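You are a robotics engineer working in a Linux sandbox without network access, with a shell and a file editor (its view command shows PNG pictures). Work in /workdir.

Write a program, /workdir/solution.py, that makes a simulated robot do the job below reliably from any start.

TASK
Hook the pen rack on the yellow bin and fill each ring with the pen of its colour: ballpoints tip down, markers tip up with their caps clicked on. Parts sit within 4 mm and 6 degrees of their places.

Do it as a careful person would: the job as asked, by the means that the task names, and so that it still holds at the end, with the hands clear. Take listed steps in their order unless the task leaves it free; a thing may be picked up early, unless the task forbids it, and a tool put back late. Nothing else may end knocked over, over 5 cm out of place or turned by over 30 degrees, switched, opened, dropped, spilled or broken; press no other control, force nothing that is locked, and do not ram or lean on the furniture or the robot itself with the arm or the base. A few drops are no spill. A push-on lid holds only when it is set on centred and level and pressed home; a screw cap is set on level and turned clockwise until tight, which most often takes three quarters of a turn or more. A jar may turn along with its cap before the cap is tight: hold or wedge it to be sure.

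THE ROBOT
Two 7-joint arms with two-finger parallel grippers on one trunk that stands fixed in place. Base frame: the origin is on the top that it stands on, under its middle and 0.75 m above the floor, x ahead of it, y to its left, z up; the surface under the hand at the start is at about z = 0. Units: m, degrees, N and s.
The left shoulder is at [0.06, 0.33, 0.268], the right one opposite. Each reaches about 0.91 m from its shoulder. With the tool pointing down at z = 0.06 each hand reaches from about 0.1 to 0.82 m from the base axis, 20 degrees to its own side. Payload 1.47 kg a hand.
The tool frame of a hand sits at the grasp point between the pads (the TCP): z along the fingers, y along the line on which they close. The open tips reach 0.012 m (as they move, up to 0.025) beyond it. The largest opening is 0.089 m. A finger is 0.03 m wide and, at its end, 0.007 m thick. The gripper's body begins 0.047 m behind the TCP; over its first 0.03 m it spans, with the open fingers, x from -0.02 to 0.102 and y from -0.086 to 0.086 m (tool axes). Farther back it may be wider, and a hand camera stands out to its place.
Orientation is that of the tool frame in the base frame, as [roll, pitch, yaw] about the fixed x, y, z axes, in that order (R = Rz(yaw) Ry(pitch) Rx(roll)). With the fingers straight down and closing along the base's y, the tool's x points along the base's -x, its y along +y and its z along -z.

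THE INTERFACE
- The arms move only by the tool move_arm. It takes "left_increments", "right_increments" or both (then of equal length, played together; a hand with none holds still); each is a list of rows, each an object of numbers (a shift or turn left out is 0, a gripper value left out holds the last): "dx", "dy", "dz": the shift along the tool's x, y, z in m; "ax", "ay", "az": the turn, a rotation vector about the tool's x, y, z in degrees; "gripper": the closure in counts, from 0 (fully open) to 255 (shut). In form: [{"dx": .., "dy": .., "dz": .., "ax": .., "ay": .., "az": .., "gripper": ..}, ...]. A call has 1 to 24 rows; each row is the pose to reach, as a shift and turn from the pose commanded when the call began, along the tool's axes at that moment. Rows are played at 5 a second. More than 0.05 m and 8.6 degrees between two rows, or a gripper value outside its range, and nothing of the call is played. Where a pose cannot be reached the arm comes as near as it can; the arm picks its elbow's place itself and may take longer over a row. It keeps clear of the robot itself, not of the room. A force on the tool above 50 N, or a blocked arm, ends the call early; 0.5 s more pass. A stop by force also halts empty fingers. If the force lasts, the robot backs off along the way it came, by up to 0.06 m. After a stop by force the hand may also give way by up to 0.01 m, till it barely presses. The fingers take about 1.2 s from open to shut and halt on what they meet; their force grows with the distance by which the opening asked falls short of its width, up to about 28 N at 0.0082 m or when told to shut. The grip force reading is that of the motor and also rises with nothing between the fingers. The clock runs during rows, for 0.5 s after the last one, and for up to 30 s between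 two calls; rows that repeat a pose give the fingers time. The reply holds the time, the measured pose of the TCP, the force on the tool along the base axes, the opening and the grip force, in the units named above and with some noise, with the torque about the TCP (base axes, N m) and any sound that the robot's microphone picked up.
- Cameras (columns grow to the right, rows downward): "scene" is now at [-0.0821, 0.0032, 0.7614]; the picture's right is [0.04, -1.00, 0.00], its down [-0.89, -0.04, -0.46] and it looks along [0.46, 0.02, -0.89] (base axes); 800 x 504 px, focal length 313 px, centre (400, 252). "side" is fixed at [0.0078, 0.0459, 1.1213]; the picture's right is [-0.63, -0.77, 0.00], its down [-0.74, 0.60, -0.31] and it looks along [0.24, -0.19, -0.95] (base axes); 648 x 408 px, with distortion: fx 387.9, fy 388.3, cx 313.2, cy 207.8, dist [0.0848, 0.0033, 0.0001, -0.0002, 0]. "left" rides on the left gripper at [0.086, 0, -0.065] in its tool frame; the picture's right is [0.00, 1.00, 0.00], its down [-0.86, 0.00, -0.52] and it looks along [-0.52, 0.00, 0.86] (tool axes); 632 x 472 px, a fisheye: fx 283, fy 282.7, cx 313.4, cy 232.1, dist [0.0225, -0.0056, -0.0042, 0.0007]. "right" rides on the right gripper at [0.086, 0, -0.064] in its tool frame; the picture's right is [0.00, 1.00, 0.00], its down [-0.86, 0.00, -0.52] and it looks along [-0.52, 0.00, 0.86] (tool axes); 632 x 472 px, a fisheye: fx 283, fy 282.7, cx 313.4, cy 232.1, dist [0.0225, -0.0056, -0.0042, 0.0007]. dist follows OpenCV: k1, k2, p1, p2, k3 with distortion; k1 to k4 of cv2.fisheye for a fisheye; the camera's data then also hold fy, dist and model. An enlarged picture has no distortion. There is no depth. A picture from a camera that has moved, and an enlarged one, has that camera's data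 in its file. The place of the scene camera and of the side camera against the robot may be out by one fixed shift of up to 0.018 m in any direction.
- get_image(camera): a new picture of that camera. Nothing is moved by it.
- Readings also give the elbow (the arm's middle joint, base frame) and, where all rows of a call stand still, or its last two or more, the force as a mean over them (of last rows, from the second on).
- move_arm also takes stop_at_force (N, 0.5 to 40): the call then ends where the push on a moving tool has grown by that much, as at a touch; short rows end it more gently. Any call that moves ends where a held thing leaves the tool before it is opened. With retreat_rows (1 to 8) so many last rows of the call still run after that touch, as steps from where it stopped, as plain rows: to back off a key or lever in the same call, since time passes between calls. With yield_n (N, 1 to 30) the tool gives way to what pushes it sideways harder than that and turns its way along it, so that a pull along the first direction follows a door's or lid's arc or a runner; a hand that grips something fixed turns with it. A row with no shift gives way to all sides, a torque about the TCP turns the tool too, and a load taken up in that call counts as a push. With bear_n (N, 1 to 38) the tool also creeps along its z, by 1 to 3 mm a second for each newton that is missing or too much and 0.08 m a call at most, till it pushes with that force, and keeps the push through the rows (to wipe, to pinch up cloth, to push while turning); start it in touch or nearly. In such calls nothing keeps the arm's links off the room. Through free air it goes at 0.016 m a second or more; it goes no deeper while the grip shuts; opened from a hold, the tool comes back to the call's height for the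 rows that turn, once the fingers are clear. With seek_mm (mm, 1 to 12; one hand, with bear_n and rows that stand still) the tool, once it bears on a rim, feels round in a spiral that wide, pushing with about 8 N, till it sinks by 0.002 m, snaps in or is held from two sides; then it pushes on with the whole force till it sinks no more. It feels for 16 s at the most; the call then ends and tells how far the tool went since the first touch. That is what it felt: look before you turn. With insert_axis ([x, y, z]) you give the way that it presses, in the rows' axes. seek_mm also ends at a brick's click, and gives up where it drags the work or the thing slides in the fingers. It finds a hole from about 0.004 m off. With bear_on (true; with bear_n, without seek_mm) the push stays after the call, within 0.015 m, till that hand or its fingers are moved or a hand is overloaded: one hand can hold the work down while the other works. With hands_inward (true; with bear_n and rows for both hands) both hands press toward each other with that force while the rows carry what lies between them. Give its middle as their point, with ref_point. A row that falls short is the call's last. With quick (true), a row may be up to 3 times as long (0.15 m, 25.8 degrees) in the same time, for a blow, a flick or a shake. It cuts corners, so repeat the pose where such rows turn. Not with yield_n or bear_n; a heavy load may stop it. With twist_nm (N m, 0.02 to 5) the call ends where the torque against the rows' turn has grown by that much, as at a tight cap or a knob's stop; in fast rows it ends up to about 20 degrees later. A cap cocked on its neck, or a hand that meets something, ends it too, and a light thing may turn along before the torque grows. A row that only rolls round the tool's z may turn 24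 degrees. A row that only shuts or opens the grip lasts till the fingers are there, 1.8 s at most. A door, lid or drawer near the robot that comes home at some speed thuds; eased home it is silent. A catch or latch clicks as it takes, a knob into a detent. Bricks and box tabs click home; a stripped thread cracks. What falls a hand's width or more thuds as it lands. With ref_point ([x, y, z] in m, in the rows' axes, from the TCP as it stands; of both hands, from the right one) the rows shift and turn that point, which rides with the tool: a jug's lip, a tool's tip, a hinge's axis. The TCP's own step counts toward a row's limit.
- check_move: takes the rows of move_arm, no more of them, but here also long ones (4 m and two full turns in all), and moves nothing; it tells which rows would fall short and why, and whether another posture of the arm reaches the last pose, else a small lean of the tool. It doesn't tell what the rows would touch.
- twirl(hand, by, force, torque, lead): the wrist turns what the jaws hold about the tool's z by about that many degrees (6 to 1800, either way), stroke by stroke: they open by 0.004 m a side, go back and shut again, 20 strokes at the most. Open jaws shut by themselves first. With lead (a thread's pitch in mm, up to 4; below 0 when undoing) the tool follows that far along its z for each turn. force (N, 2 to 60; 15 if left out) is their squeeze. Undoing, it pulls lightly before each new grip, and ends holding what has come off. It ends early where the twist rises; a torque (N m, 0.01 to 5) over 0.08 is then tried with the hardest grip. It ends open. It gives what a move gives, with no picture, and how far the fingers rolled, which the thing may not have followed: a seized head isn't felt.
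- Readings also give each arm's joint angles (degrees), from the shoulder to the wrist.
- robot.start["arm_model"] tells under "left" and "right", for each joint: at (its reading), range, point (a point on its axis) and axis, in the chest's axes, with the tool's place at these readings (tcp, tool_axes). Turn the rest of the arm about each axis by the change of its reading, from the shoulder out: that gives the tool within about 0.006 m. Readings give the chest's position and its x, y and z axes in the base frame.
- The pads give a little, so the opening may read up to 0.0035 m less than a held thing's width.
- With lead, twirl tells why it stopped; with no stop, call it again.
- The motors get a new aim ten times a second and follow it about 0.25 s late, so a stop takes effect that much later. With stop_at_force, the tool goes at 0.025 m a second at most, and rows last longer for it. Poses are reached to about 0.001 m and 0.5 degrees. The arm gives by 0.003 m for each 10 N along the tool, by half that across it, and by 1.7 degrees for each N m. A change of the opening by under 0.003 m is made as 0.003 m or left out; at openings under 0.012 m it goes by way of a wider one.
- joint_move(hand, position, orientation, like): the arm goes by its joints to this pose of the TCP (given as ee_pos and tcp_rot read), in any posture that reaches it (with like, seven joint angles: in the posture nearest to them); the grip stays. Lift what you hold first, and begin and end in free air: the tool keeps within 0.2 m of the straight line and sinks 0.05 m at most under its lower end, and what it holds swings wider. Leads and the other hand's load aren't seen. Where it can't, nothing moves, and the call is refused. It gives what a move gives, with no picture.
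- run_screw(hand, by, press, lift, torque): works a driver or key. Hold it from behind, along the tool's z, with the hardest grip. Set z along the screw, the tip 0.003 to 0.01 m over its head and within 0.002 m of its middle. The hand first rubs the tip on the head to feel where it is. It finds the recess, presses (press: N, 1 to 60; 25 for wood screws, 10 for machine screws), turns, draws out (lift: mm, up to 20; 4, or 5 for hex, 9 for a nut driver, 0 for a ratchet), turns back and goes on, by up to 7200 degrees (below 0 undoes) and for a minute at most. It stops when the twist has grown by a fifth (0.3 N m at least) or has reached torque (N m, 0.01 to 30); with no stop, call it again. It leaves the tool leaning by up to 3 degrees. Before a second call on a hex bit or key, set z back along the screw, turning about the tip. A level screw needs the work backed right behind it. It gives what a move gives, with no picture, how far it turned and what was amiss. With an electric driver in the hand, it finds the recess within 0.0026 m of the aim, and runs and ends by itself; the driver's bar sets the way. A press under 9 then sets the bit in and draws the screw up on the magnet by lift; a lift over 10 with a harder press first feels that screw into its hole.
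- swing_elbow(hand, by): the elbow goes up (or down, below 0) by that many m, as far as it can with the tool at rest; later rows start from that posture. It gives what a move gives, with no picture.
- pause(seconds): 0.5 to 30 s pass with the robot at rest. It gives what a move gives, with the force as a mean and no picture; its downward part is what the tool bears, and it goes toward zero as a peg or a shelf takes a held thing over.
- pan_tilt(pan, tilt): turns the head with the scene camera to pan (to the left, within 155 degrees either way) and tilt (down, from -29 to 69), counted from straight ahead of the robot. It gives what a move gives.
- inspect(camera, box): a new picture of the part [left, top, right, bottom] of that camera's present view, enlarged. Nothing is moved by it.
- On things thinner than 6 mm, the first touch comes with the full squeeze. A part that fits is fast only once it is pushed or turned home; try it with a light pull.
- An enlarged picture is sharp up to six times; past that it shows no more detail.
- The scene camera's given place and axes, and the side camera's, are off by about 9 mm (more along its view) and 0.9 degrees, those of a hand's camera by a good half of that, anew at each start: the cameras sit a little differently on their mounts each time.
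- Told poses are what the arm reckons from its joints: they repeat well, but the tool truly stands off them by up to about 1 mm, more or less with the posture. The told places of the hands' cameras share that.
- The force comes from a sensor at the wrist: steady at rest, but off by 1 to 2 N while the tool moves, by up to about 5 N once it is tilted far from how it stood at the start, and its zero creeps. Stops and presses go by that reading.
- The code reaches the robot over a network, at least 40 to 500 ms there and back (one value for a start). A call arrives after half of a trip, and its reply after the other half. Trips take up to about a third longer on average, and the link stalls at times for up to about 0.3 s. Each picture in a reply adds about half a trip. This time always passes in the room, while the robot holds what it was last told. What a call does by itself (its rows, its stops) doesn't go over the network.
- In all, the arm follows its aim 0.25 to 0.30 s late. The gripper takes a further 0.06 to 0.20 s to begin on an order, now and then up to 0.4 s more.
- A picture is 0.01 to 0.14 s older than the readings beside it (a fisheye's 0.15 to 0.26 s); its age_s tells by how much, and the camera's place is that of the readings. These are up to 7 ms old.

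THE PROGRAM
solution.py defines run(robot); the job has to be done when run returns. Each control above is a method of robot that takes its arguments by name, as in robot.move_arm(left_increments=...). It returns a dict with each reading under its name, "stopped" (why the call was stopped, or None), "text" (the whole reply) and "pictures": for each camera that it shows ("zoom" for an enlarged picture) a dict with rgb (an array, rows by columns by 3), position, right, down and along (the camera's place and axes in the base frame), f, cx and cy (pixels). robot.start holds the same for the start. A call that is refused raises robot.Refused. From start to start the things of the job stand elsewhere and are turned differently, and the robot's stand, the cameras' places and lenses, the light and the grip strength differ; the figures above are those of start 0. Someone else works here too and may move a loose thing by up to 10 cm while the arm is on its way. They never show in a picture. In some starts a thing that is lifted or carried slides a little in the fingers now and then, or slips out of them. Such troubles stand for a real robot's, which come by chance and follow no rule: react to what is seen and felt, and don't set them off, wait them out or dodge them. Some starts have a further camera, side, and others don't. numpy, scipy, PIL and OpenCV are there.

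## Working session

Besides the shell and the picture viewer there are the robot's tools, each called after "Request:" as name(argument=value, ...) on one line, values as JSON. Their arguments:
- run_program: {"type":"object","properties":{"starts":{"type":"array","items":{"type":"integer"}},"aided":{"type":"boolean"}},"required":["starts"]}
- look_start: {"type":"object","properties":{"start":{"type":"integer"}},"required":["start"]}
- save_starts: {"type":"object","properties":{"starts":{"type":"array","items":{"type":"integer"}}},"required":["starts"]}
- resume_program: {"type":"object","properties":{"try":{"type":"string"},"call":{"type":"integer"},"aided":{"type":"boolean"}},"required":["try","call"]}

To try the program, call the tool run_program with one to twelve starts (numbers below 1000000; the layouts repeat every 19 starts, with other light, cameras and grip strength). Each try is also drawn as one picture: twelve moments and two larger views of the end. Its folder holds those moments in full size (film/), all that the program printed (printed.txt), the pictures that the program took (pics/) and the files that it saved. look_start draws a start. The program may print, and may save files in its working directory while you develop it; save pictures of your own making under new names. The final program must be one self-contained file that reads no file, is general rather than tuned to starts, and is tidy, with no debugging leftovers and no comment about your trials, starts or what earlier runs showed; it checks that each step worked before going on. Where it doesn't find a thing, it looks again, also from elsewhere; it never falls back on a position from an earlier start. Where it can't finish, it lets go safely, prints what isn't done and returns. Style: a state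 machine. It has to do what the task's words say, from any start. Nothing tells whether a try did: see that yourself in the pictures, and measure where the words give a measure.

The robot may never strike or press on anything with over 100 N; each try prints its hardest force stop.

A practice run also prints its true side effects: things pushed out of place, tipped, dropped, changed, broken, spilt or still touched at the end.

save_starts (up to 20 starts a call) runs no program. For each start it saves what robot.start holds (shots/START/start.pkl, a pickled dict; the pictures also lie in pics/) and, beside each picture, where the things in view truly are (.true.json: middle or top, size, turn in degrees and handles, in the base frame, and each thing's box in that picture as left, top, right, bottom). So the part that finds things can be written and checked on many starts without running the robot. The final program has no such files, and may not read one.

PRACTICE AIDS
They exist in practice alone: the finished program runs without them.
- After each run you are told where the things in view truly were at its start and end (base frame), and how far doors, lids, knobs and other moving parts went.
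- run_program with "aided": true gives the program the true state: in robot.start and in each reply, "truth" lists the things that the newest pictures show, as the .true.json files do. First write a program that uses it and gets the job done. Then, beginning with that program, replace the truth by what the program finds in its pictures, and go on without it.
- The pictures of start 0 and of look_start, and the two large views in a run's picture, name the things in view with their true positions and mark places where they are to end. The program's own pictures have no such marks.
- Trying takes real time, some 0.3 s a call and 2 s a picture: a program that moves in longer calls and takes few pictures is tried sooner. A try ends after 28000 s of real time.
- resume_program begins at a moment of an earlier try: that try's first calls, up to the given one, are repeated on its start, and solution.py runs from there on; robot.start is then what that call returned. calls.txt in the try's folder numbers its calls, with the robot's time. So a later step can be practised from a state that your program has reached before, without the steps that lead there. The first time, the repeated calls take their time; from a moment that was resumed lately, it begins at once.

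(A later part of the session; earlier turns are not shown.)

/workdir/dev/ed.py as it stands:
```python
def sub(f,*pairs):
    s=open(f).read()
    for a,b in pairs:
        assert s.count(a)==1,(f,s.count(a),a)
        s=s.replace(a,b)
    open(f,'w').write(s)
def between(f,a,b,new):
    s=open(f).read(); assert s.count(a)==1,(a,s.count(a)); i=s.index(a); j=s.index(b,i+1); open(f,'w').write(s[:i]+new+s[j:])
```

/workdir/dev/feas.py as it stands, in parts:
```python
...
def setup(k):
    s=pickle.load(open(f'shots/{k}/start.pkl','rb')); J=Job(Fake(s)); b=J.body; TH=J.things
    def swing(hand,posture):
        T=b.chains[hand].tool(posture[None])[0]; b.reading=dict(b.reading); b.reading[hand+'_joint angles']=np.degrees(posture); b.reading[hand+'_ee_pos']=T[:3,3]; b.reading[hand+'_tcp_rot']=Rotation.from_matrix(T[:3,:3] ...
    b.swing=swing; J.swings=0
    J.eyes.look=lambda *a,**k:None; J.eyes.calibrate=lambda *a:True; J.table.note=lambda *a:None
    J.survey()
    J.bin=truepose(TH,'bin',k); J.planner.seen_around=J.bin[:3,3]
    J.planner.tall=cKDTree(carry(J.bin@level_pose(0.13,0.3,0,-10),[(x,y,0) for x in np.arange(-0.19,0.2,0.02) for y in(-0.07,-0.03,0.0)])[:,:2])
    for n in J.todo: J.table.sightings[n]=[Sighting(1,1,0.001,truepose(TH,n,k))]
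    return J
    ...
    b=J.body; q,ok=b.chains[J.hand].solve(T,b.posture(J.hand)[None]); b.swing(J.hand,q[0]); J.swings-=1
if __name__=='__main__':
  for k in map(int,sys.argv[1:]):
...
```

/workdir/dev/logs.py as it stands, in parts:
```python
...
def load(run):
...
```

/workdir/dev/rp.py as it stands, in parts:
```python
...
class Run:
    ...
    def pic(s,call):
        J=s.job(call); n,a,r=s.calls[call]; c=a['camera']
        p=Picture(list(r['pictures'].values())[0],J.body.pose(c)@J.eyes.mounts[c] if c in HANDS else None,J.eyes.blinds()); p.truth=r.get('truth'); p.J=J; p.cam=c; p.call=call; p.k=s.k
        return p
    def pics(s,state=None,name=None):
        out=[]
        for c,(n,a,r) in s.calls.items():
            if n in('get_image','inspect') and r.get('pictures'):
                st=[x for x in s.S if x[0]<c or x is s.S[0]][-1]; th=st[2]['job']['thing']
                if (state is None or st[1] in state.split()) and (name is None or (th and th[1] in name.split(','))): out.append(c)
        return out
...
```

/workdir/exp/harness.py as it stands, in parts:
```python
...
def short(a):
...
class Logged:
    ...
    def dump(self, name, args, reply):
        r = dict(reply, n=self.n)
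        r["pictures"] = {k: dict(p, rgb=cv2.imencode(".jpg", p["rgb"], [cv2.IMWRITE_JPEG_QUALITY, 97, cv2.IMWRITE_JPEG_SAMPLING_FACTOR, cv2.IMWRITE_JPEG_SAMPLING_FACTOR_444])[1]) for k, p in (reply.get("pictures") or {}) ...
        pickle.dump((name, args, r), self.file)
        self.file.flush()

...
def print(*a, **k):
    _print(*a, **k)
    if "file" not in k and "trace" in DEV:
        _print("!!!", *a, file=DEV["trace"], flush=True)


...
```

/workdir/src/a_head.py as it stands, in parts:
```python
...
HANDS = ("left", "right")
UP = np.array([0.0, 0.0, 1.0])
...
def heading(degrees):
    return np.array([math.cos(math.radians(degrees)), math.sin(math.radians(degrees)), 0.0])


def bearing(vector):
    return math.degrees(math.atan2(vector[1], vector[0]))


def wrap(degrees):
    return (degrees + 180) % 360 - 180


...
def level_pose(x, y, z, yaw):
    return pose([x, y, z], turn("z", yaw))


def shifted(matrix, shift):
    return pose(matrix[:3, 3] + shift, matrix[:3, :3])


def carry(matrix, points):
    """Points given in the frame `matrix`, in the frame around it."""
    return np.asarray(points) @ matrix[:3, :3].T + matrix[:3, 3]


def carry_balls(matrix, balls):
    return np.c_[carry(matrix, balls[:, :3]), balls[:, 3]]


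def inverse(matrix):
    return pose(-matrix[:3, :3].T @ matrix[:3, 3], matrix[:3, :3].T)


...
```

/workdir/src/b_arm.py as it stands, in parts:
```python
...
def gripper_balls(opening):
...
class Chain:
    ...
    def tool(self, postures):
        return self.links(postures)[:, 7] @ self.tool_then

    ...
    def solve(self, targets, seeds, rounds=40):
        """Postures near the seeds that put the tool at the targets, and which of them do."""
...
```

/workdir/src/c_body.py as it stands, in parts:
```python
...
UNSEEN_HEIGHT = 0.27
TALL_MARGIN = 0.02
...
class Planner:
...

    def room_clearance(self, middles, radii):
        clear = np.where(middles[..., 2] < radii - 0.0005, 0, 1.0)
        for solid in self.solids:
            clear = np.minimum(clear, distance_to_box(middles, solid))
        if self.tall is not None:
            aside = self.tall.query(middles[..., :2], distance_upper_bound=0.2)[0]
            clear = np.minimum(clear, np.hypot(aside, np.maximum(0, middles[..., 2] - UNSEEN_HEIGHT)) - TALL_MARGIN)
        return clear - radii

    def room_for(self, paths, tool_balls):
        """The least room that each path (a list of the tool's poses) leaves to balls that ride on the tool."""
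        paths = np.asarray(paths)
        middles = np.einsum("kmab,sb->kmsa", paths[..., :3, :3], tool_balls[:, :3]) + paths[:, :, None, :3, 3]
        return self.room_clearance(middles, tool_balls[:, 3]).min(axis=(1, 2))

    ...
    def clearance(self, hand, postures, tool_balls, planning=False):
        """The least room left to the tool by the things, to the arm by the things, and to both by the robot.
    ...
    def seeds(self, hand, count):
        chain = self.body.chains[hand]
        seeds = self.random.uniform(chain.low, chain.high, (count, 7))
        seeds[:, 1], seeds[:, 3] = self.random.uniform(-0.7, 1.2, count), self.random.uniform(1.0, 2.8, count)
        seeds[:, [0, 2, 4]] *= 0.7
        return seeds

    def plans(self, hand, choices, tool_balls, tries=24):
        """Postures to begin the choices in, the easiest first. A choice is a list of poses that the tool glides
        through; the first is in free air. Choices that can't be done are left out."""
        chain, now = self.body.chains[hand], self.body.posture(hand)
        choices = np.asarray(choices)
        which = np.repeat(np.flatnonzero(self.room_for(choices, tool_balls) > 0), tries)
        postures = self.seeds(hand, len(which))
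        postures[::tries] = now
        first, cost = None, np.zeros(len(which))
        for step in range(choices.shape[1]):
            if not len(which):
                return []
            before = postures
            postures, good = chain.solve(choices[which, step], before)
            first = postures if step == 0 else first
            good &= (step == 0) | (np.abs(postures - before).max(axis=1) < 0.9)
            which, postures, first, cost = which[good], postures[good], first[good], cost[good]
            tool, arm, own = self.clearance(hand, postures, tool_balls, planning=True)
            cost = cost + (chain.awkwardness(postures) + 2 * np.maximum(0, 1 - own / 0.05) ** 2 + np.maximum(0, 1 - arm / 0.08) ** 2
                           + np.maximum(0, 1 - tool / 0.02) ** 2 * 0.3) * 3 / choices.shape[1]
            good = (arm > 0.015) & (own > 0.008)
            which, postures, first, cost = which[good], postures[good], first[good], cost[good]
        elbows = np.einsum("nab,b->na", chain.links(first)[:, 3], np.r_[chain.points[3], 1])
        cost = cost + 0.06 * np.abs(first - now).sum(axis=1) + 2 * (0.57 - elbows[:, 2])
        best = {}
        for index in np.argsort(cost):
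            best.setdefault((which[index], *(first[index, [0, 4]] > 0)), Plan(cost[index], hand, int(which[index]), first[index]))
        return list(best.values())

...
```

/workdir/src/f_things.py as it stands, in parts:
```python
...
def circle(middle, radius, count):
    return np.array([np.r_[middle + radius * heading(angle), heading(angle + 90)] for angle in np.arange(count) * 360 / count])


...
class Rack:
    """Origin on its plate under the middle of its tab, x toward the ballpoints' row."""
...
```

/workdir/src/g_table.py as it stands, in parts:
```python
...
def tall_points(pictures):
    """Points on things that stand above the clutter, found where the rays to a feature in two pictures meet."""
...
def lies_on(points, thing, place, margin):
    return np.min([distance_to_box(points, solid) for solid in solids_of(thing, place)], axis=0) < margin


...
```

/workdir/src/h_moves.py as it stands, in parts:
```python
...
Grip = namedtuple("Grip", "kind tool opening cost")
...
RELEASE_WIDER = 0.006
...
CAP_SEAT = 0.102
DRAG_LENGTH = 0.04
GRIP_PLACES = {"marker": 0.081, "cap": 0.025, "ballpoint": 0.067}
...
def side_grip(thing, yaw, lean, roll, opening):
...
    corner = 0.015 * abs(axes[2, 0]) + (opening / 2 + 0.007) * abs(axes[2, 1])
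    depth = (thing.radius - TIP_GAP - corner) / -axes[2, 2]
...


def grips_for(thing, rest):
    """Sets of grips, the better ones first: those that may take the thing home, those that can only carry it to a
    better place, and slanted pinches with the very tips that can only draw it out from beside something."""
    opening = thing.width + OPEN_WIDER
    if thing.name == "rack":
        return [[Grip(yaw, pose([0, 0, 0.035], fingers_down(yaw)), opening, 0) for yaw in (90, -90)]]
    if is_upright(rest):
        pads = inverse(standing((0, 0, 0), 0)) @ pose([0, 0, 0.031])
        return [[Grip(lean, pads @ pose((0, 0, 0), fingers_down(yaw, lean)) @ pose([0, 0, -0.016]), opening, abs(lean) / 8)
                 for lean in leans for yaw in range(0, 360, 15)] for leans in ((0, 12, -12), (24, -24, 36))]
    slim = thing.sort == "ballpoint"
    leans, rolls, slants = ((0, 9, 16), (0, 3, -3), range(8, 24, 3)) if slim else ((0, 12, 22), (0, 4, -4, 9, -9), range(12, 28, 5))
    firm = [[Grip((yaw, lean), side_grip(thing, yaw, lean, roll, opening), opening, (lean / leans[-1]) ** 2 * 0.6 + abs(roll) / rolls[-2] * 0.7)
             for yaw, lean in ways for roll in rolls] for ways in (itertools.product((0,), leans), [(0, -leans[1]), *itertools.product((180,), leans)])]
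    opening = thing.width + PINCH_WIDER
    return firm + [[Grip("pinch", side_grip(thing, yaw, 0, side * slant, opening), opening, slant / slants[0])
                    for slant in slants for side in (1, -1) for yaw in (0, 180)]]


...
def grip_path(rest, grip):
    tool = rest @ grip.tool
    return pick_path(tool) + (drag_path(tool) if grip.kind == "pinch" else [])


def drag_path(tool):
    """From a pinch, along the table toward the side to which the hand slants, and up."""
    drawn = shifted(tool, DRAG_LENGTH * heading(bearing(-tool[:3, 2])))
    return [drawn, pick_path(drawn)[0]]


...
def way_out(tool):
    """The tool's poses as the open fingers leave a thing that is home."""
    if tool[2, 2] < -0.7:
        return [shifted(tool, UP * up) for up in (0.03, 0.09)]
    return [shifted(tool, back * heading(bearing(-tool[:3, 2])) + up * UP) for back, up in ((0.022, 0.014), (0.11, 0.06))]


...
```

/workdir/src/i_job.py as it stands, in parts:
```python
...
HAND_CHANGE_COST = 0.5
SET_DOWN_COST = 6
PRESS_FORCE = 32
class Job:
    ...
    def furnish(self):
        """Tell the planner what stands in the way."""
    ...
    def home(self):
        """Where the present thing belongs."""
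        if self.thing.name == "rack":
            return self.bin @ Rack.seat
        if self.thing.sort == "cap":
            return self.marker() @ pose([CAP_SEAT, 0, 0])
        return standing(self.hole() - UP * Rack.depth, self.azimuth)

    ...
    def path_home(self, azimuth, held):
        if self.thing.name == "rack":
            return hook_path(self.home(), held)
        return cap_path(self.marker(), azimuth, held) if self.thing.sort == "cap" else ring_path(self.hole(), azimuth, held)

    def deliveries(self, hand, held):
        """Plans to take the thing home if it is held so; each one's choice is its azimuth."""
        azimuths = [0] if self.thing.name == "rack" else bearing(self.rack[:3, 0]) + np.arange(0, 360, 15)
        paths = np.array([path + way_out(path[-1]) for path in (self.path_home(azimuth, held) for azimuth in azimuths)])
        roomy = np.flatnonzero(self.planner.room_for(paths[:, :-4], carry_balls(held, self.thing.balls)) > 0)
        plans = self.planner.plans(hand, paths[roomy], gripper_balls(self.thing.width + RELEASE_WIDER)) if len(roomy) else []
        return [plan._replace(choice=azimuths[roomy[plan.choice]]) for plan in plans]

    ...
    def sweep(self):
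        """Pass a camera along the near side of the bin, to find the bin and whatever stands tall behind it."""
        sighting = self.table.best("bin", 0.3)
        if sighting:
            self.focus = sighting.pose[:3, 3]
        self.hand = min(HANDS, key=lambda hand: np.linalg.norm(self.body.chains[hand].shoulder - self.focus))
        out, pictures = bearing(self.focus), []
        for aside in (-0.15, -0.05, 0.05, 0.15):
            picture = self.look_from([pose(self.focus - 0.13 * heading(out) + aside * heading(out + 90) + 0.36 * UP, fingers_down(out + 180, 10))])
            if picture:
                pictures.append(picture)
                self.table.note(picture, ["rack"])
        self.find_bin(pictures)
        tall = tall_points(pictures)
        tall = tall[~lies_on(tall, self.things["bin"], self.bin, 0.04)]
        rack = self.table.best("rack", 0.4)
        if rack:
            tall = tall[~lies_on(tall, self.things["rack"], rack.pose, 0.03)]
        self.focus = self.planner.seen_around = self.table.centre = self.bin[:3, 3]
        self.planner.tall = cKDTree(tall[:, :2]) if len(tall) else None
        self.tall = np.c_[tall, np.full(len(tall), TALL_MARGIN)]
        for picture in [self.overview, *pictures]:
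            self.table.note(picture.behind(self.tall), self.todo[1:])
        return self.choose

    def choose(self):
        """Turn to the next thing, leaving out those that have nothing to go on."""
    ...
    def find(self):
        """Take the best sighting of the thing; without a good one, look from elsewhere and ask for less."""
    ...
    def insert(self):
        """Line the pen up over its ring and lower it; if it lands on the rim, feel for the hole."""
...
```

```bash
cd /workdir; cat > dev/diag.py <<'E'
import sys; sys.path.insert(0,'dev')
from feas import *
def goto(k,name):
    J=setup(k); J.rack=J.bin@Rack.seat; J.azimuth=0
    while J.todo[0]!=name:
        J.thing=J.things[J.todo[0]]; J.placed[J.todo[0]]=inverse(J.rack)@J.home(); J.todo.pop(0)
    J.choose(); J.find(); J.rest=J.sighting.pose; J.furnish(); return J
if __name__=='__main__':
  for a in sys.argv[1:]:
    k,name=a.split(':'); k=int(k); J=goto(k,name); print('==',k,name,short(J.rest),J.body.chains['left'].shoulder,J.body.chains['right'].shoulder)
    for G in grips_for(J.thing,J.rest):
        P=[grip_path(J.rest,g) for g in G]; room=J.planner.room_for(P,gripper_balls(G[0].opening))
        print('  room',np.round(np.sort(room)[::-1][:6]*1000,1),[ (h,[(G[p.choice].kind,round(np.degrees(np.arccos(-(J.rest@G[p.choice].tool)[2,2]))),float(round(p.cost,1))) for p in J.planner.plans(h,P,gripper_balls(G[0].opening))][:3]) for h in HANDS])
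    seen=set()
    for g in grips_for(J.thing,J.rest)[0]:
        if g.kind in seen: continue
        seen.add(g.kind); held=inverse(g.tool); az=bearing(J.rack[:3,0])+np.arange(0,360,15)
        paths=np.array([p+way_out(p[-1]) for p in (J.path_home(a,held) for a in az)])
        r1=J.planner.room_for(paths[:,:-4],carry_balls(held,J.thing.balls)); r2=J.planner.room_for(paths,gripper_balls(J.thing.width+RELEASE_WIDER))
        print('  ',g.kind,'roomy',[int(wrap(a*15)) for a in range(24) if min(r1[a],r2[a])>0],[(h,sorted({int(wrap(p.choice-az[0])) for p in J.deliveries(h,held)})) for h in HANDS])
E
python3 dev/diag.py 3:clear 14:clear 1:clear 5:clear 8:clear "4:purple cap" 2:purple 2:blue
```

```text
== 3 clear <[241.7 -44.    5.2] rv[  0.   0. -88.] yaw-88.0> [0.0599 0.3301 0.2678] [ 0.0599 -0.3299  0.2678]
  room [-0.6 -0.7 -0.8 -5.4 -5.6 -5.7] [('left', []), ('right', [])]
  room [-0.1 -0.3 -0.3 -0.6 -5.1 -5.2] [('left', []), ('right', [])]
  room [29.4 29.4 25.3 25.3 21.5 21.5] [('left', [('pinch', 11, 0.4), ('pinch', 14, 0.4), ('pinch', 17, 0.4)]), ('right', [('pinch', 11, 1.2), ('pinch', 11, 1.2), ('pinch', 11, 1.2)])]
   (0, 0) roomy [-30, -15] [('left', []), ('right', [-15])]
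   (0, 9) roomy [-30, -15] [('left', []), ('right', [-30, -15])]
   (0, 16) roomy [0, 15, -30, -15] [('left', []), ('right', [-30, -15, 0])]
== 14 clear <[245.6 -51.1   5.2] rv[  0.   0. -87.] yaw-87.0> [0.0599 0.3299 0.268 ] [ 0.0599 -0.3301  0.268 ]
  room [ -5.4  -5.7  -6.  -10.3 -10.6 -10.9] [('left', []), ('right', [])]
  room [-4.7 -5.  -5.  -5.4 -9.6 -9.9] [('left', []), ('right', [])]
  room [24.6 24.6 20.5 20.5 16.7 16.7] [('left', [('pinch', 8, 0.7), ('pinch', 8, 0.7), ('pinch', 11, 0.7)]), ('right', [('pinch', 11, 1.0), ('pinch', 8, 1.1), ('pinch', 8, 1.1)])]
   (0, 0) roomy [-30, -15] [('left', []), ('right', [-15])]
   (0, 9) roomy [-30, -15] [('left', []), ('right', [-30, -15])]
   (0, 16) roomy [0, 15, -30, -15] [('left', []), ('right', [-30, -15, 0])]
== 1 clear <[251.1 -10.    5.2] rv[ -0.  -0. -91.] yaw-91.0> [0.0599 0.3301 0.2681] [ 0.0599 -0.3299  0.2681]
  room [ -6.3  -6.6 -10.5 -11.2 -11.5 -13.9] [('left', []), ('right', [])]
  room [-10.5 -10.8 -10.8 -11.1 -13.9 -14.2] [('left', []), ('right', [])]
  room [20.7 20.7 16.3 16.3 12.  12. ] [('left', [('pinch', 17, 0.4), ('pinch', 14, 0.5), ('pinch', 20, 0.5)]), ('right', [('pinch', 20, 1.2), ('pinch', 23, 1.2), ('pinch', 14, 1.2)])]
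   (0, 0) roomy [-30, -15] [('left', []), ('right', [-30, -15])]
   (0, 9) roomy [-30, -15] [('left', []), ('right', [-30, -15])]
   (0, 16) roomy [0, 15, -30, -15] [('left', []), ('right', [-30, -15, 0])]
== 5 clear <[260.9 373.5   5.2] rv[ -0.  -0. -97.] yaw-97.0> [0.0601 0.3301 0.2681] [ 0.0601 -0.3299  0.2681]
  room [ -6.5  -7.6  -9.1 -11.4 -12.5 -13.9] [('left', []), ('right', [])]
  room [ -9.1 -10.5 -10.5 -13.9 -13.9 -15.3] [('left', []), ('right', [])]
  room [20.7 20.7 16.6 16.6 13.  13. ] [('left', []), ('right', [])]
   (0, 0) roomy [-30, -15] [('left', [-30, -15]), ('right', [-15])]
   (0, 9) roomy [-30, -15] [('left', [-30, -15]), ('right', [-30, -15])]
   (0, 16) roomy [0, 15, -30, -15] [('left', [-30, -15, 0]), ('right', [-30, -15, 0])]
== 8 clear <[261.3 401.8   5.2] rv[  0.   0. -85.] yaw-85.0> [0.0601 0.33   0.2681] [ 0.0601 -0.33    0.2681]
  room [-16.8 -21.5 -22.3 -22.8 -25.5 -26.1] [('left', []), ('right', [])]
  room [-25.  -25.6 -25.6 -26.4 -29.9 -30. ] [('left', []), ('right', [])]
  room [ 3.3  3.3 -1.1 -1.1 -5.4 -5.4] [('left', []), ('right', [])]
   (0, 0) roomy [-30, -15] [('left', [-30, -15]), ('right', [-15])]
   (0, 9) roomy [-30, -15] [('left', [-30, -15]), ('right', [-30, -15])]
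   (0, 16) roomy [0, 15, -30, -15] [('left', [-30, -15, 0]), ('right', [-30, -15, 0])]
== 4 purple cap <[ 488. -186.    0.] rv[  0. -90.   0.] yaw0.0> [0.0601 0.3299 0.2681] [ 0.0601 -0.3301  0.2681]
  room [ 8.9  5.7  4.3  1.3 -0.3 -0.3] [('left', []), ('right', [])]
  room [ 0.5 -0.7 -0.8 -3.5 -3.5 -4.2] [('left', []), ('right', [])]
   0 roomy [0, 45, 60, 75, 90, 105, 120, 135, -180, -135, -120, -105, -90, -75, -60, -45] [('left', [-180, -135, -120, -105, -90, -75, -60, -45, 0, 45, 60, 75, 90, 105, 120, 135]), ('right', [-180, -135, -120, -105, -90, -75, -60, -45, 0, 45, 60, 75, 90, 105, 120, 135])]
   12 roomy [0, 60, 75, 90, 105, 120, -180, -120, -105, -90, -75, -60] [('left', [-180, -120, -105, -90, -75, -60, 0, 60, 75, 90, 105, 120]), ('right', [-180, -120, -105, -90, -75, -60, 0, 60, 75, 90, 105, 120])]
   -12 roomy [0, 60, 75, 90, 105, 120, -180, -120, -105, -90, -75, -60] [('left', [-180, -120, -105, -90, -75, -60, 0, 60, 75, 90, 105, 120]), ('right', [-180, -120, -105, -90, -75, -60, 0, 60, 75, 90, 105, 120])]
== 2 purple <[ 203.5 -248.3    8.5] rv[0. 0. 7.] yaw7.0> [0.0601 0.33   0.2679] [ 0.0601 -0.33    0.2679]
  room [10.8  6.   3.9  2.8  2.7 -1.2] [('left', [((0, 0), 0, 0.9), ((0, 0), 4, 1.0), ((0, 0), 4, 1.2)]), ('right', [((0, 0), 4, 1.2), ((0, 0), 0, 1.3), ((0, 12), 15, 1.3)])]
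  room [16.6 15.3 14.5 14.4 14.4 13.6] [('left', [((180, 0), 9, 0.8), ((180, 0), 9, 0.9), ((180, 0), 4, 1.0)]), ('right', [((180, 0), 0, 1.2), ((180, 0), 9, 1.8), ((180, 0), 4, 2.1)])]
  room [19.4 19.4 17.3 17.3 15.6 15.6] [('left', []), ('right', [('pinch', 27, 0.6), ('pinch', 27, 0.7), ('pinch', 12, 0.8)])]
   (0, 0) roomy [-180] [('left', [-180]), ('right', [])]
   (0, 12) roomy [-180] [('left', [-180]), ('right', [])]
   (0, 22) roomy [0, -180] [('left', [-180]), ('right', [0])]
== 2 blue <[246.5 197.1   5.2] rv[ 0.  0. 65.] yaw65.0> [0.0601 0.33   0.2679] [ 0.0601 -0.33    0.2679]
  room [199.9 196.2 193.3 186.2 182.5 179.3] [('left', [((0, 9), 9, 0.7), ((0, 0), 3, 0.8), ((0, 9), 9, 1.3)]), ('right', [((0, 0), 3, 0.7), ((0, 9), 9, 1.4), ((0, 0), 0, 1.4)])]
  room [155.  150.8 146.7 133.2 129.1 125.1] [('left', [((0, -9), 9, 0.9), ((180, 0), 3, 1.1), ((180, 9), 9, 1.1)]), ('right', [((0, -9), 9, 0.7), ((180, 0), 3, 1.0), ((180, 16), 16, 1.2)])]
  room [197.5 193.  188.7 184.5 180.3 176.3] [('left', [('pinch', 23, 0.3), ('pinch', 20, 0.3), ('pinch', 20, 0.3)]), ('right', [('pinch', 23, 0.6), ('pinch', 11, 0.6), ('pinch', 8, 0.6)])]
   (0, 0) roomy [0, -15] [('left', []), ('right', [-15, 0])]
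   (0, 9) roomy [0, -15] [('left', []), ('right', [-15, 0])]
   (0, 16) roomy [0, 15, -30, -15] [('left', []), ('right', [-30, -15, 0, 15])]
```

```bash
cd /workdir; cat > dev/diag2.py <<'E'
import sys; sys.path.insert(0,'dev')
from diag import *
def why(J,hand,path,balls,tries=200):
    P=J.planner; ch=J.body.chains[hand]; q=P.seeds(hand,tries); out=[]
    for i,T in enumerate(path):
        b=q; q,g=ch.solve(T,q); n1=g.sum(); g&=(i==0)|(np.abs(q-b).max(1)<0.9); q=q[g]
        if not len(q): out.append(f'ik{n1}/0'); break
        t,a,o=P.clearance(hand,q,balls,planning=True); k=(a>0.015)&(o>0.008); out.append(f'ik{n1}/{len(q)} arm{a.max()*1000:.0f} own{o.max()*1000:.0f} ok{k.sum()}'); q=q[k]
        if not len(q): break
    return ' | '.join(out)
if __name__=='__main__':
  for a in sys.argv[1:]:
    k,name=a.split(':'); k=int(k); J=goto(k,name); print('==',k,name,short(J.rest))
    for G in grips_for(J.thing,J.rest):
        P=[grip_path(J.rest,g) for g in G]; room=J.planner.room_for(P,gripper_balls(G[0].opening))
        for i in np.flatnonzero(room>0)[:6]:
            for h in HANDS: print(G[i].kind,round(room[i]*1000),np.round(P[i][3][:3,2],2),np.round(P[i][3][:3,0],1),h,why(J,h,P[i],gripper_balls(G[0].opening)))
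E
python3 dev/diag2.py 5:clear 8:clear "4:purple cap"; python3 - <<'E'
import sys; sys.path.insert(0,'dev')
from diag import *
J=goto(3,'clear')
for g in grips_for(J.thing,J.rest)[0][::3]:
    for p in J.deliveries('right',inverse(g.tool))[:3]: print(g.kind,round(p.cost,2),wrap(p.choice-bearing(J.rack[:3,0])),np.round(np.degrees(p.posture)))
print(np.round(np.degrees(J.body.chains['right'].low)),np.round(np.degrees(J.body.chains['right'].high)))
E
```

```text
== 5 clear <[260.9 373.5   5.2] rv[ -0.  -0. -97.] yaw-97.0>
pinch 4 [ 0.14 -0.02 -0.99] [-0.1 -1.   0. ] left ik43/43 arm135 own56 ok20 | ik14/14 arm84 own58 ok14 | ik14/14 arm67 own58 ok14 | ik11/11 arm57 own59 ok10 | ik7/7 arm77 own19 ok6 | ik6/6 arm163 own16 ok3
pinch 4 [ 0.14 -0.02 -0.99] [-0.1 -1.   0. ] right ik81/81 arm135 own-42 ok0
pinch 4 [ 0.14 -0.02 -0.99] [0.1 1.  0. ] left ik47/47 arm135 own56 ok22 | ik11/11 arm84 own58 ok10 | ik10/10 arm67 own58 ok10 | ik8/8 arm57 own59 ok8 | ik6/6 arm61 own19 ok5 | ik5/5 arm163 own16 ok5
pinch 4 [ 0.14 -0.02 -0.99] [0.1 1.  0. ] right ik116/116 arm135 own-42 ok0
pinch 8 [ 0.19 -0.02 -0.98] [-0.1 -1.   0. ] left ik23/23 arm146 own41 ok13 | ik12/12 arm95 own44 ok12 | ik10/10 arm78 own42 ok10 | ik10/10 arm68 own45 ok10 | ik3/3 arm68 own4 ok0
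pinch 8 [ 0.19 -0.02 -0.98] [-0.1 -1.   0. ] right ik78/78 arm145 own-58 ok0
pinch 8 [ 0.19 -0.02 -0.98] [0.1 1.  0. ] left ik24/24 arm146 own41 ok17 | ik17/17 arm95 own44 ok17 | ik17/17 arm78 own42 ok17 | ik16/16 arm68 own45 ok16 | ik10/10 arm71 own5 ok0
pinch 8 [ 0.19 -0.02 -0.98] [0.1 1.  0. ] right ik125/125 arm146 own-57 ok0
pinch 10 [ 0.24 -0.03 -0.97] [-0.1 -1.   0. ] left ik26/26 arm156 own27 ok15 | ik12/12 arm106 own29 ok12 | ik10/10 arm89 own27 ok10 | ik8/8 arm78 own30 ok8 | ik0/0
pinch 10 [ 0.24 -0.03 -0.97] [-0.1 -1.   0. ] right ik80/80 arm156 own-70 ok0
pinch 10 [ 0.24 -0.03 -0.97] [0.1 1.  0. ] left ik24/24 arm156 own27 ok18 | ik11/11 arm106 own30 ok11 | ik9/9 arm89 own27 ok9 | ik9/9 arm78 own31 ok9 | ik0/0
pinch 10 [ 0.24 -0.03 -0.97] [0.1 1.  0. ] right ik121/121 arm156 own-70 ok0
== 8 clear <[261.3 401.8   5.2] rv[  0.   0. -85.] yaw-85.0>
pinch 3 [ 0.39  0.03 -0.92] [ 0.1 -1.   0. ] left ik8/8 arm178 own-9 ok0
pinch 3 [ 0.39  0.03 -0.92] [ 0.1 -1.   0. ] right ik71/71 arm178 own-63 ok0
pinch 3 [ 0.39  0.03 -0.92] [-0.1  1.   0. ] left ik7/7 arm178 own-9 ok0
pinch 3 [ 0.39  0.03 -0.92] [-0.1  1.   0. ] right ik117/117 arm178 own-63 ok0
== 4 purple cap <[ 488. -186.    0.] rv[  0. -90.   0.] yaw0.0>
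-12 9 [-0.21 -0.   -0.98] [-1.  -0.   0.2] left ik87/87 arm92 own202 ok84 | ik84/84 arm22 own207 ok83 | ik83/83 arm18 own207 ok83 | ik83/83 arm9 own207 ok0
-12 9 [-0.21 -0.   -0.98] [-1.  -0.   0.2] right ik134/134 arm93 own169 ok134 | ik117/117 arm22 own178 ok80 | ik80/80 arm19 own176 ok76 | ik76/76 arm9 own175 ok0
-12 4 [-0.2  -0.05 -0.98] [-0.9 -0.3  0.2] left ik95/95 arm93 own196 ok87 | ik87/87 arm25 own203 ok87 | ik87/87 arm21 own203 ok84 | ik84/84 arm13 own203 ok0
-12 4 [-0.2  -0.05 -0.98] [-0.9 -0.3  0.2] right ik113/113 arm93 own168 ok113 | ik112/112 arm25 own178 ok62 | ik62/62 arm21 own177 ok57 | ik57/57 arm13 own176 ok0
-12 1 [-0.18  0.1  -0.98] [-0.8  0.5  0.2] left ik47/47 arm92 own204 ok46 | ik0/0
-12 1 [-0.18  0.1  -0.98] [-0.8  0.5  0.2] right ik117/117 arm93 own168 ok117 | ik117/117 arm24 own173 ok73 | ik73/73 arm21 own171 ok71 | ik71/71 arm12 own170 ok0
-12 6 [-0.2   0.05 -0.98] [-0.9  0.3  0.2] left ik87/87 arm92 own202 ok85 | ik85/85 arm22 own202 ok79 | ik79/79 arm18 own202 ok77 | ik77/77 arm9 own202 ok0
-12 6 [-0.2   0.05 -0.98] [-0.9  0.3  0.2] right ik106/106 arm93 own169 ok106 | ik102/102 arm21 own176 ok73 | ik68/68 arm18 own173 ok64 | ik64/64 arm9 own172 ok0
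-24 0 [-0.35 -0.2  -0.91] [-0.8 -0.5  0.4] left ik98/98 arm90 own200 ok93 | ik93/93 arm-4 own208 ok0
-24 0 [-0.35 -0.2  -0.91] [-0.8 -0.5  0.4] right ik117/117 arm91 own169 ok117 | ik78/78 arm-4 own190 ok0
(0, 0) 1.82 -15.0 [  30.   -3.  -49.  156.   84.   90. -154.]
(0, 0) 2.71 -15.0 [-109.  -76.   89.  160.  135.  160. -131.]
(0, 0) 4.38 -30.0 [  30.  -30.  -47.  174.   96.   64. -157.]
(0, 9) 1.0 -15.0 [  19.  -13.  -35.  157.   79.   77. -145.]
(0, 9) 1.03 -15.0 [ -12.  -11.   -5.  156.   82.   84. -146.]
(0, 16) 0.63 0.0 [ -57.    2.   43.  138.   67.   87. -140.]
(0, 16) 0.63 0.0 [  13.    1.  -28.  138.   68.   88. -141.]
(0, 16) 0.79 -15.0 [  15.  -19.  -28.  157.   75.   70. -137.]
[-169. -110. -169.    3. -169.  -89. -169.] [169. 112. 169. 175. 169. 172. 169.]
```

```bash
cd /workdir; python3 - <<'E'
import sys; sys.path.insert(0,'dev')
from rp import *
R=Run('024'); P=[R.pic(c) for c in R.pics('sweep')]; t=tall_points(P); B=level_pose(0.381,-0.086,0,-89.3); t=t[~lies_on(t,Bin,B,0.04)]
pickle.dump(carry(inverse(B),t),open('dev/tall.pkl','wb'))
im=np.full((520,1000,3),255,np.uint8)
def px(x,y,ox=0): return (int(ox+(0.25-y)*560),int(500-(x-0.15)*700))
for p in t: cv2.circle(im,px(p[0],p[1]),2,(int(255-p[2]*850),0,int(p[2]*850)),-1)
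c=carry(B,[(-.119,-.081,0),(.12,-.081,0),(.12,.081,0),(-.119,.081,0)]); cv2.polylines(im,[np.array([px(*p[:2]) for p in c])],True,(0,180,180),2)
for p in t[t[:,1]>-0.45]: cv2.circle(im,(int(700+(p[0]-0.5)*900),int(500-p[2]*900)),2,(0,0,0),-1)
cv2.line(im,(700,500),(1000,500),(0,0,0)); cv2.imwrite('dev/m.png',im)
E
```

```text
(no output)
```

View /workdir/dev/m.png

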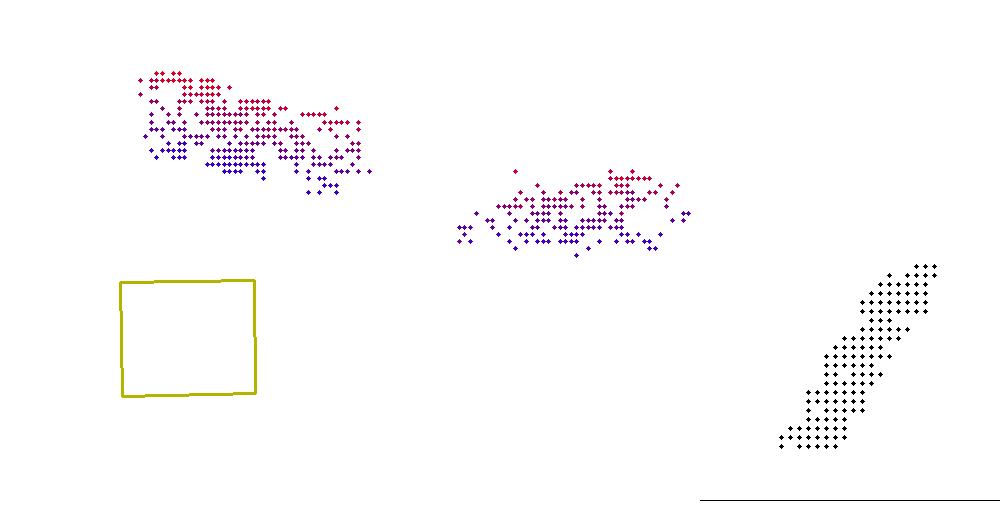

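```bash
cd /workdir; python3 - <<'E'
import sys; sys.path.insert(0,'dev')
from ed import *
sub('src/c_body.py',('''            aside = self.tall.query(middles[..., :2], distance_upper_bound=0.2)[0]
            clear = np.minimum(clear, np.hypot(aside, np.maximum(0, middles[..., 2] - UNSEEN_HEIGHT)) - TALL_MARGIN)
''','''            clear = np.minimum(clear, self.tall.query(middles, distance_upper_bound=0.16)[0] - TALL_MARGIN)
'''),
('''    def room_clearance(self''','''    def avoid(self, points):
        """Keep clear of these points on tall things, of what is under them and of what may be a little above them."""
        if len(points):
            self.tall = cKDTree(np.vstack([points + UP * height for height in np.arange(-0.09, 0.1, 0.03)]))

    def room_clearance(self'''),
('good = (arm > 0.015) & (own > 0.008)','good = (arm > 0.012) & (own > 0.008)'))
sub('src/i_job.py',('self.planner.tall = cKDTree(tall[:, :2]) if len(tall) else None','self.planner.avoid(tall)'),('SET_DOWN_COST = 6','SET_DOWN_COST = 12'))
sub('src/h_moves.py',('''    return firm + [[Grip("pinch", side_grip(thing, yaw, 0, side * slant, opening), opening, slant / slants[0])
                    for slant in slants for side in (1, -1) for yaw in (0, 180)]]
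''','''    return firm + [[Grip("pinch", side_grip(thing, yaw, lean, side * slant, opening), opening, slant / slants[0] + abs(lean) / 20)
                    for slant in slants for side in (1, -1) for yaw in (0, 180) for lean in leans] for leans in ((0,), (15, -15, 30, -30))]
'''),
('DRAG_LENGTH = 0.04','DRAG_LENGTH = 0.032'),
('''    drawn = shifted(tool, DRAG_LENGTH * heading(bearing(-tool[:3, 2])))
''','''    drawn = shifted(tool, DRAG_LENGTH * heading(bearing(tool[:3, 1] * -tool[2, 1])))
'''))
sub('dev/feas.py',("J.planner.tall=cKDTree(carry(J.bin@level_pose(0.13,0.3,0,-10),[(x,y,0) for x in np.arange(-0.19,0.2,0.02) for y in(-0.07,-0.03,0.0)])[:,:2])","J.planner.avoid(carry(J.bin,pickle.load(open('dev/tall.pkl','rb'))))"))
E
sed -n '/^def side_grip/,/^def hook_path/p' src/h_moves.py; python3 dev/diag2.py 8:clear | cut -c1-250
```

```text
def side_grip(thing, yaw, lean, roll, opening):
    """Across a thing that lies on the table, the tips just off the table. With no yaw, the camera is toward its upper end."""
    axes = turn("x", roll) @ fingers_down(yaw, lean)
    corner = 0.015 * abs(axes[2, 0]) + (opening / 2 + 0.007) * abs(axes[2, 1])
    depth = (thing.radius - TIP_GAP - corner) / -axes[2, 2]
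    return pose([GRIP_PLACES[thing.sort], 0, 0] + axes[:, 2] * (depth - fingertip_reach(thing.width)), axes)


def grips_for(thing, rest):
    """Sets of grips, the better ones first: those that may take the thing home, those that can only carry it to a
    better place, and slanted pinches with the very tips that can only draw it out from beside something."""
    opening = thing.width + OPEN_WIDER
    if thing.name == "rack":
        return [[Grip(yaw, pose([0, 0, 0.035], fingers_down(yaw)), opening, 0) for yaw in (90, -90)]]
    if is_upright(rest):
        pads = inverse(standing((0, 0, 0), 0)) @ pose([0, 0, 0.031])
        return [[Grip(lean, pads @ pose((0, 0, 0), fingers_down(yaw, lean)) @ pose([0, 0, -0.016]), opening, abs(lean) / 8)
                 for lean in leans for yaw in range(0, 360, 15)] for leans in ((0, 12, -12), (24, -24, 36))]
    slim = thing.sort == "ballpoint"
    leans, rolls, slants = ((0, 9, 16), (0, 3, -3), range(8, 24, 3)) if slim else ((0, 12, 22), (0, 4, -4, 9, -9), range(12, 28, 5))
    firm = [[Grip((yaw, lean), side_grip(thing, yaw, lean, roll, opening), opening, (lean / leans[-1]) ** 2 * 0.6 + abs(roll) / rolls[-2] * 0.7)
             for yaw, lean in ways for roll in rolls] for ways in (itertools.product((0,), leans), [(0, -leans[1]), *itertools.product((180,), leans)])]
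    opening = thing.width + PINCH_WIDER
    return firm + [[Grip("pinch", side_grip(thing, yaw, lean, side * slant, opening), opening, slant / slants[0] + abs(lean) / 20)
                    for slant in slants for side in (1, -1) for yaw in (0, 180) for lean in leans] for leans in ((0,), (15, -15, 30, -30))]


def pick_path(tool):
    """From the pose that looks at a thing, down along the hand's sideways slant to the tool's pose on it."""
    across = tool[:3, 1]
    level = unit(np.cross(across, -UP))
    down = np.cross(level, across)
    return [pose(tool[:3, 3] - 0.13 * down, np.column_stack([level, across, down]))] + [shifted(tool, -back * down) for back in (0.06, 0.028, 0)]


def grip_path(rest, grip):
    tool = rest @ grip.tool
    return pick_path(tool) + (drag_path(tool) if grip.kind == "pinch" else [])


def drag_path(tool):
    """From a pinch, along the table toward the side to which the hand slants, and up."""
    drawn = shifted(tool, DRAG_LENGTH * heading(bearing(tool[:3, 1] * -tool[2, 1])))
    return [drawn, pick_path(drawn)[0]]


def hook_path(seat, held):
== 8 clear <[261.3 401.8   5.2] rv[  0.   0. -85.] yaw-85.0>
pinch 3 [ 0.39  0.03 -0.92] [ 0.1 -1.   0. ] left ik8/8 arm178 own-9 ok0
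pinch 3 [ 0.39  0.03 -0.92] [ 0.1 -1.   0. ] right ik71/71 arm178 own-63 ok0
pinch 3 [ 0.39  0.03 -0.92] [-0.1  1.   0. ] left ik7/7 arm178 own-9 ok0
pinch 3 [ 0.39  0.03 -0.92] [-0.1  1.   0. ] right ik117/117 arm178 own-63 ok0
pinch 1 [ 0.35 -0.23 -0.91] [-0.  -1.   0.2] left ik14/14 arm169 own7 ok0
pinch 1 [ 0.35 -0.23 -0.91] [-0.  -1.   0.2] right ik64/64 arm169 own-75 ok0
pinch 0 [ 0.25  0.52 -0.81] [ 0.2 -0.8 -0.5] left ik14/14 arm171 own11 ok9 | ik5/0
pinch 0 [ 0.25  0.52 -0.81] [ 0.2 -0.8 -0.5] right ik65/65 arm170 own-83 ok0
pinch 1 [ 0.34 -0.47 -0.81] [-0.1 -0.9  0.5] left ik17/17 arm171 own6 ok0
pinch 1 [ 0.34 -0.47 -0.81] [-0.1 -0.9  0.5] right ik67/67 arm171 own-79 ok0
pinch 1 [ 0.35 -0.23 -0.91] [ 0.   1.  -0.2] left ik16/16 arm169 own7 ok0
pinch 1 [ 0.35 -0.23 -0.91] [ 0.   1.  -0.2] right ik118/118 arm169 own-75 ok0
pinch 1 [ 0.34 -0.47 -0.81] [ 0.1  0.9 -0.5] left ik16/16 arm171 own7 ok0
pinch 1 [ 0.34 -0.47 -0.81] [ 0.1  0.9 -0.5] right ik118/118 arm171 own-79 ok0
pinch 0 [ 0.25  0.52 -0.81] [-0.2  0.8  0.5] left ik19/19 arm171 own11 ok11 | ik11/1 arm87 own-4 ok0
pinch 0 [ 0.25  0.52 -0.81] [-0.2  0.8  0.5] right ik107/107 arm171 own-83 ok0
```

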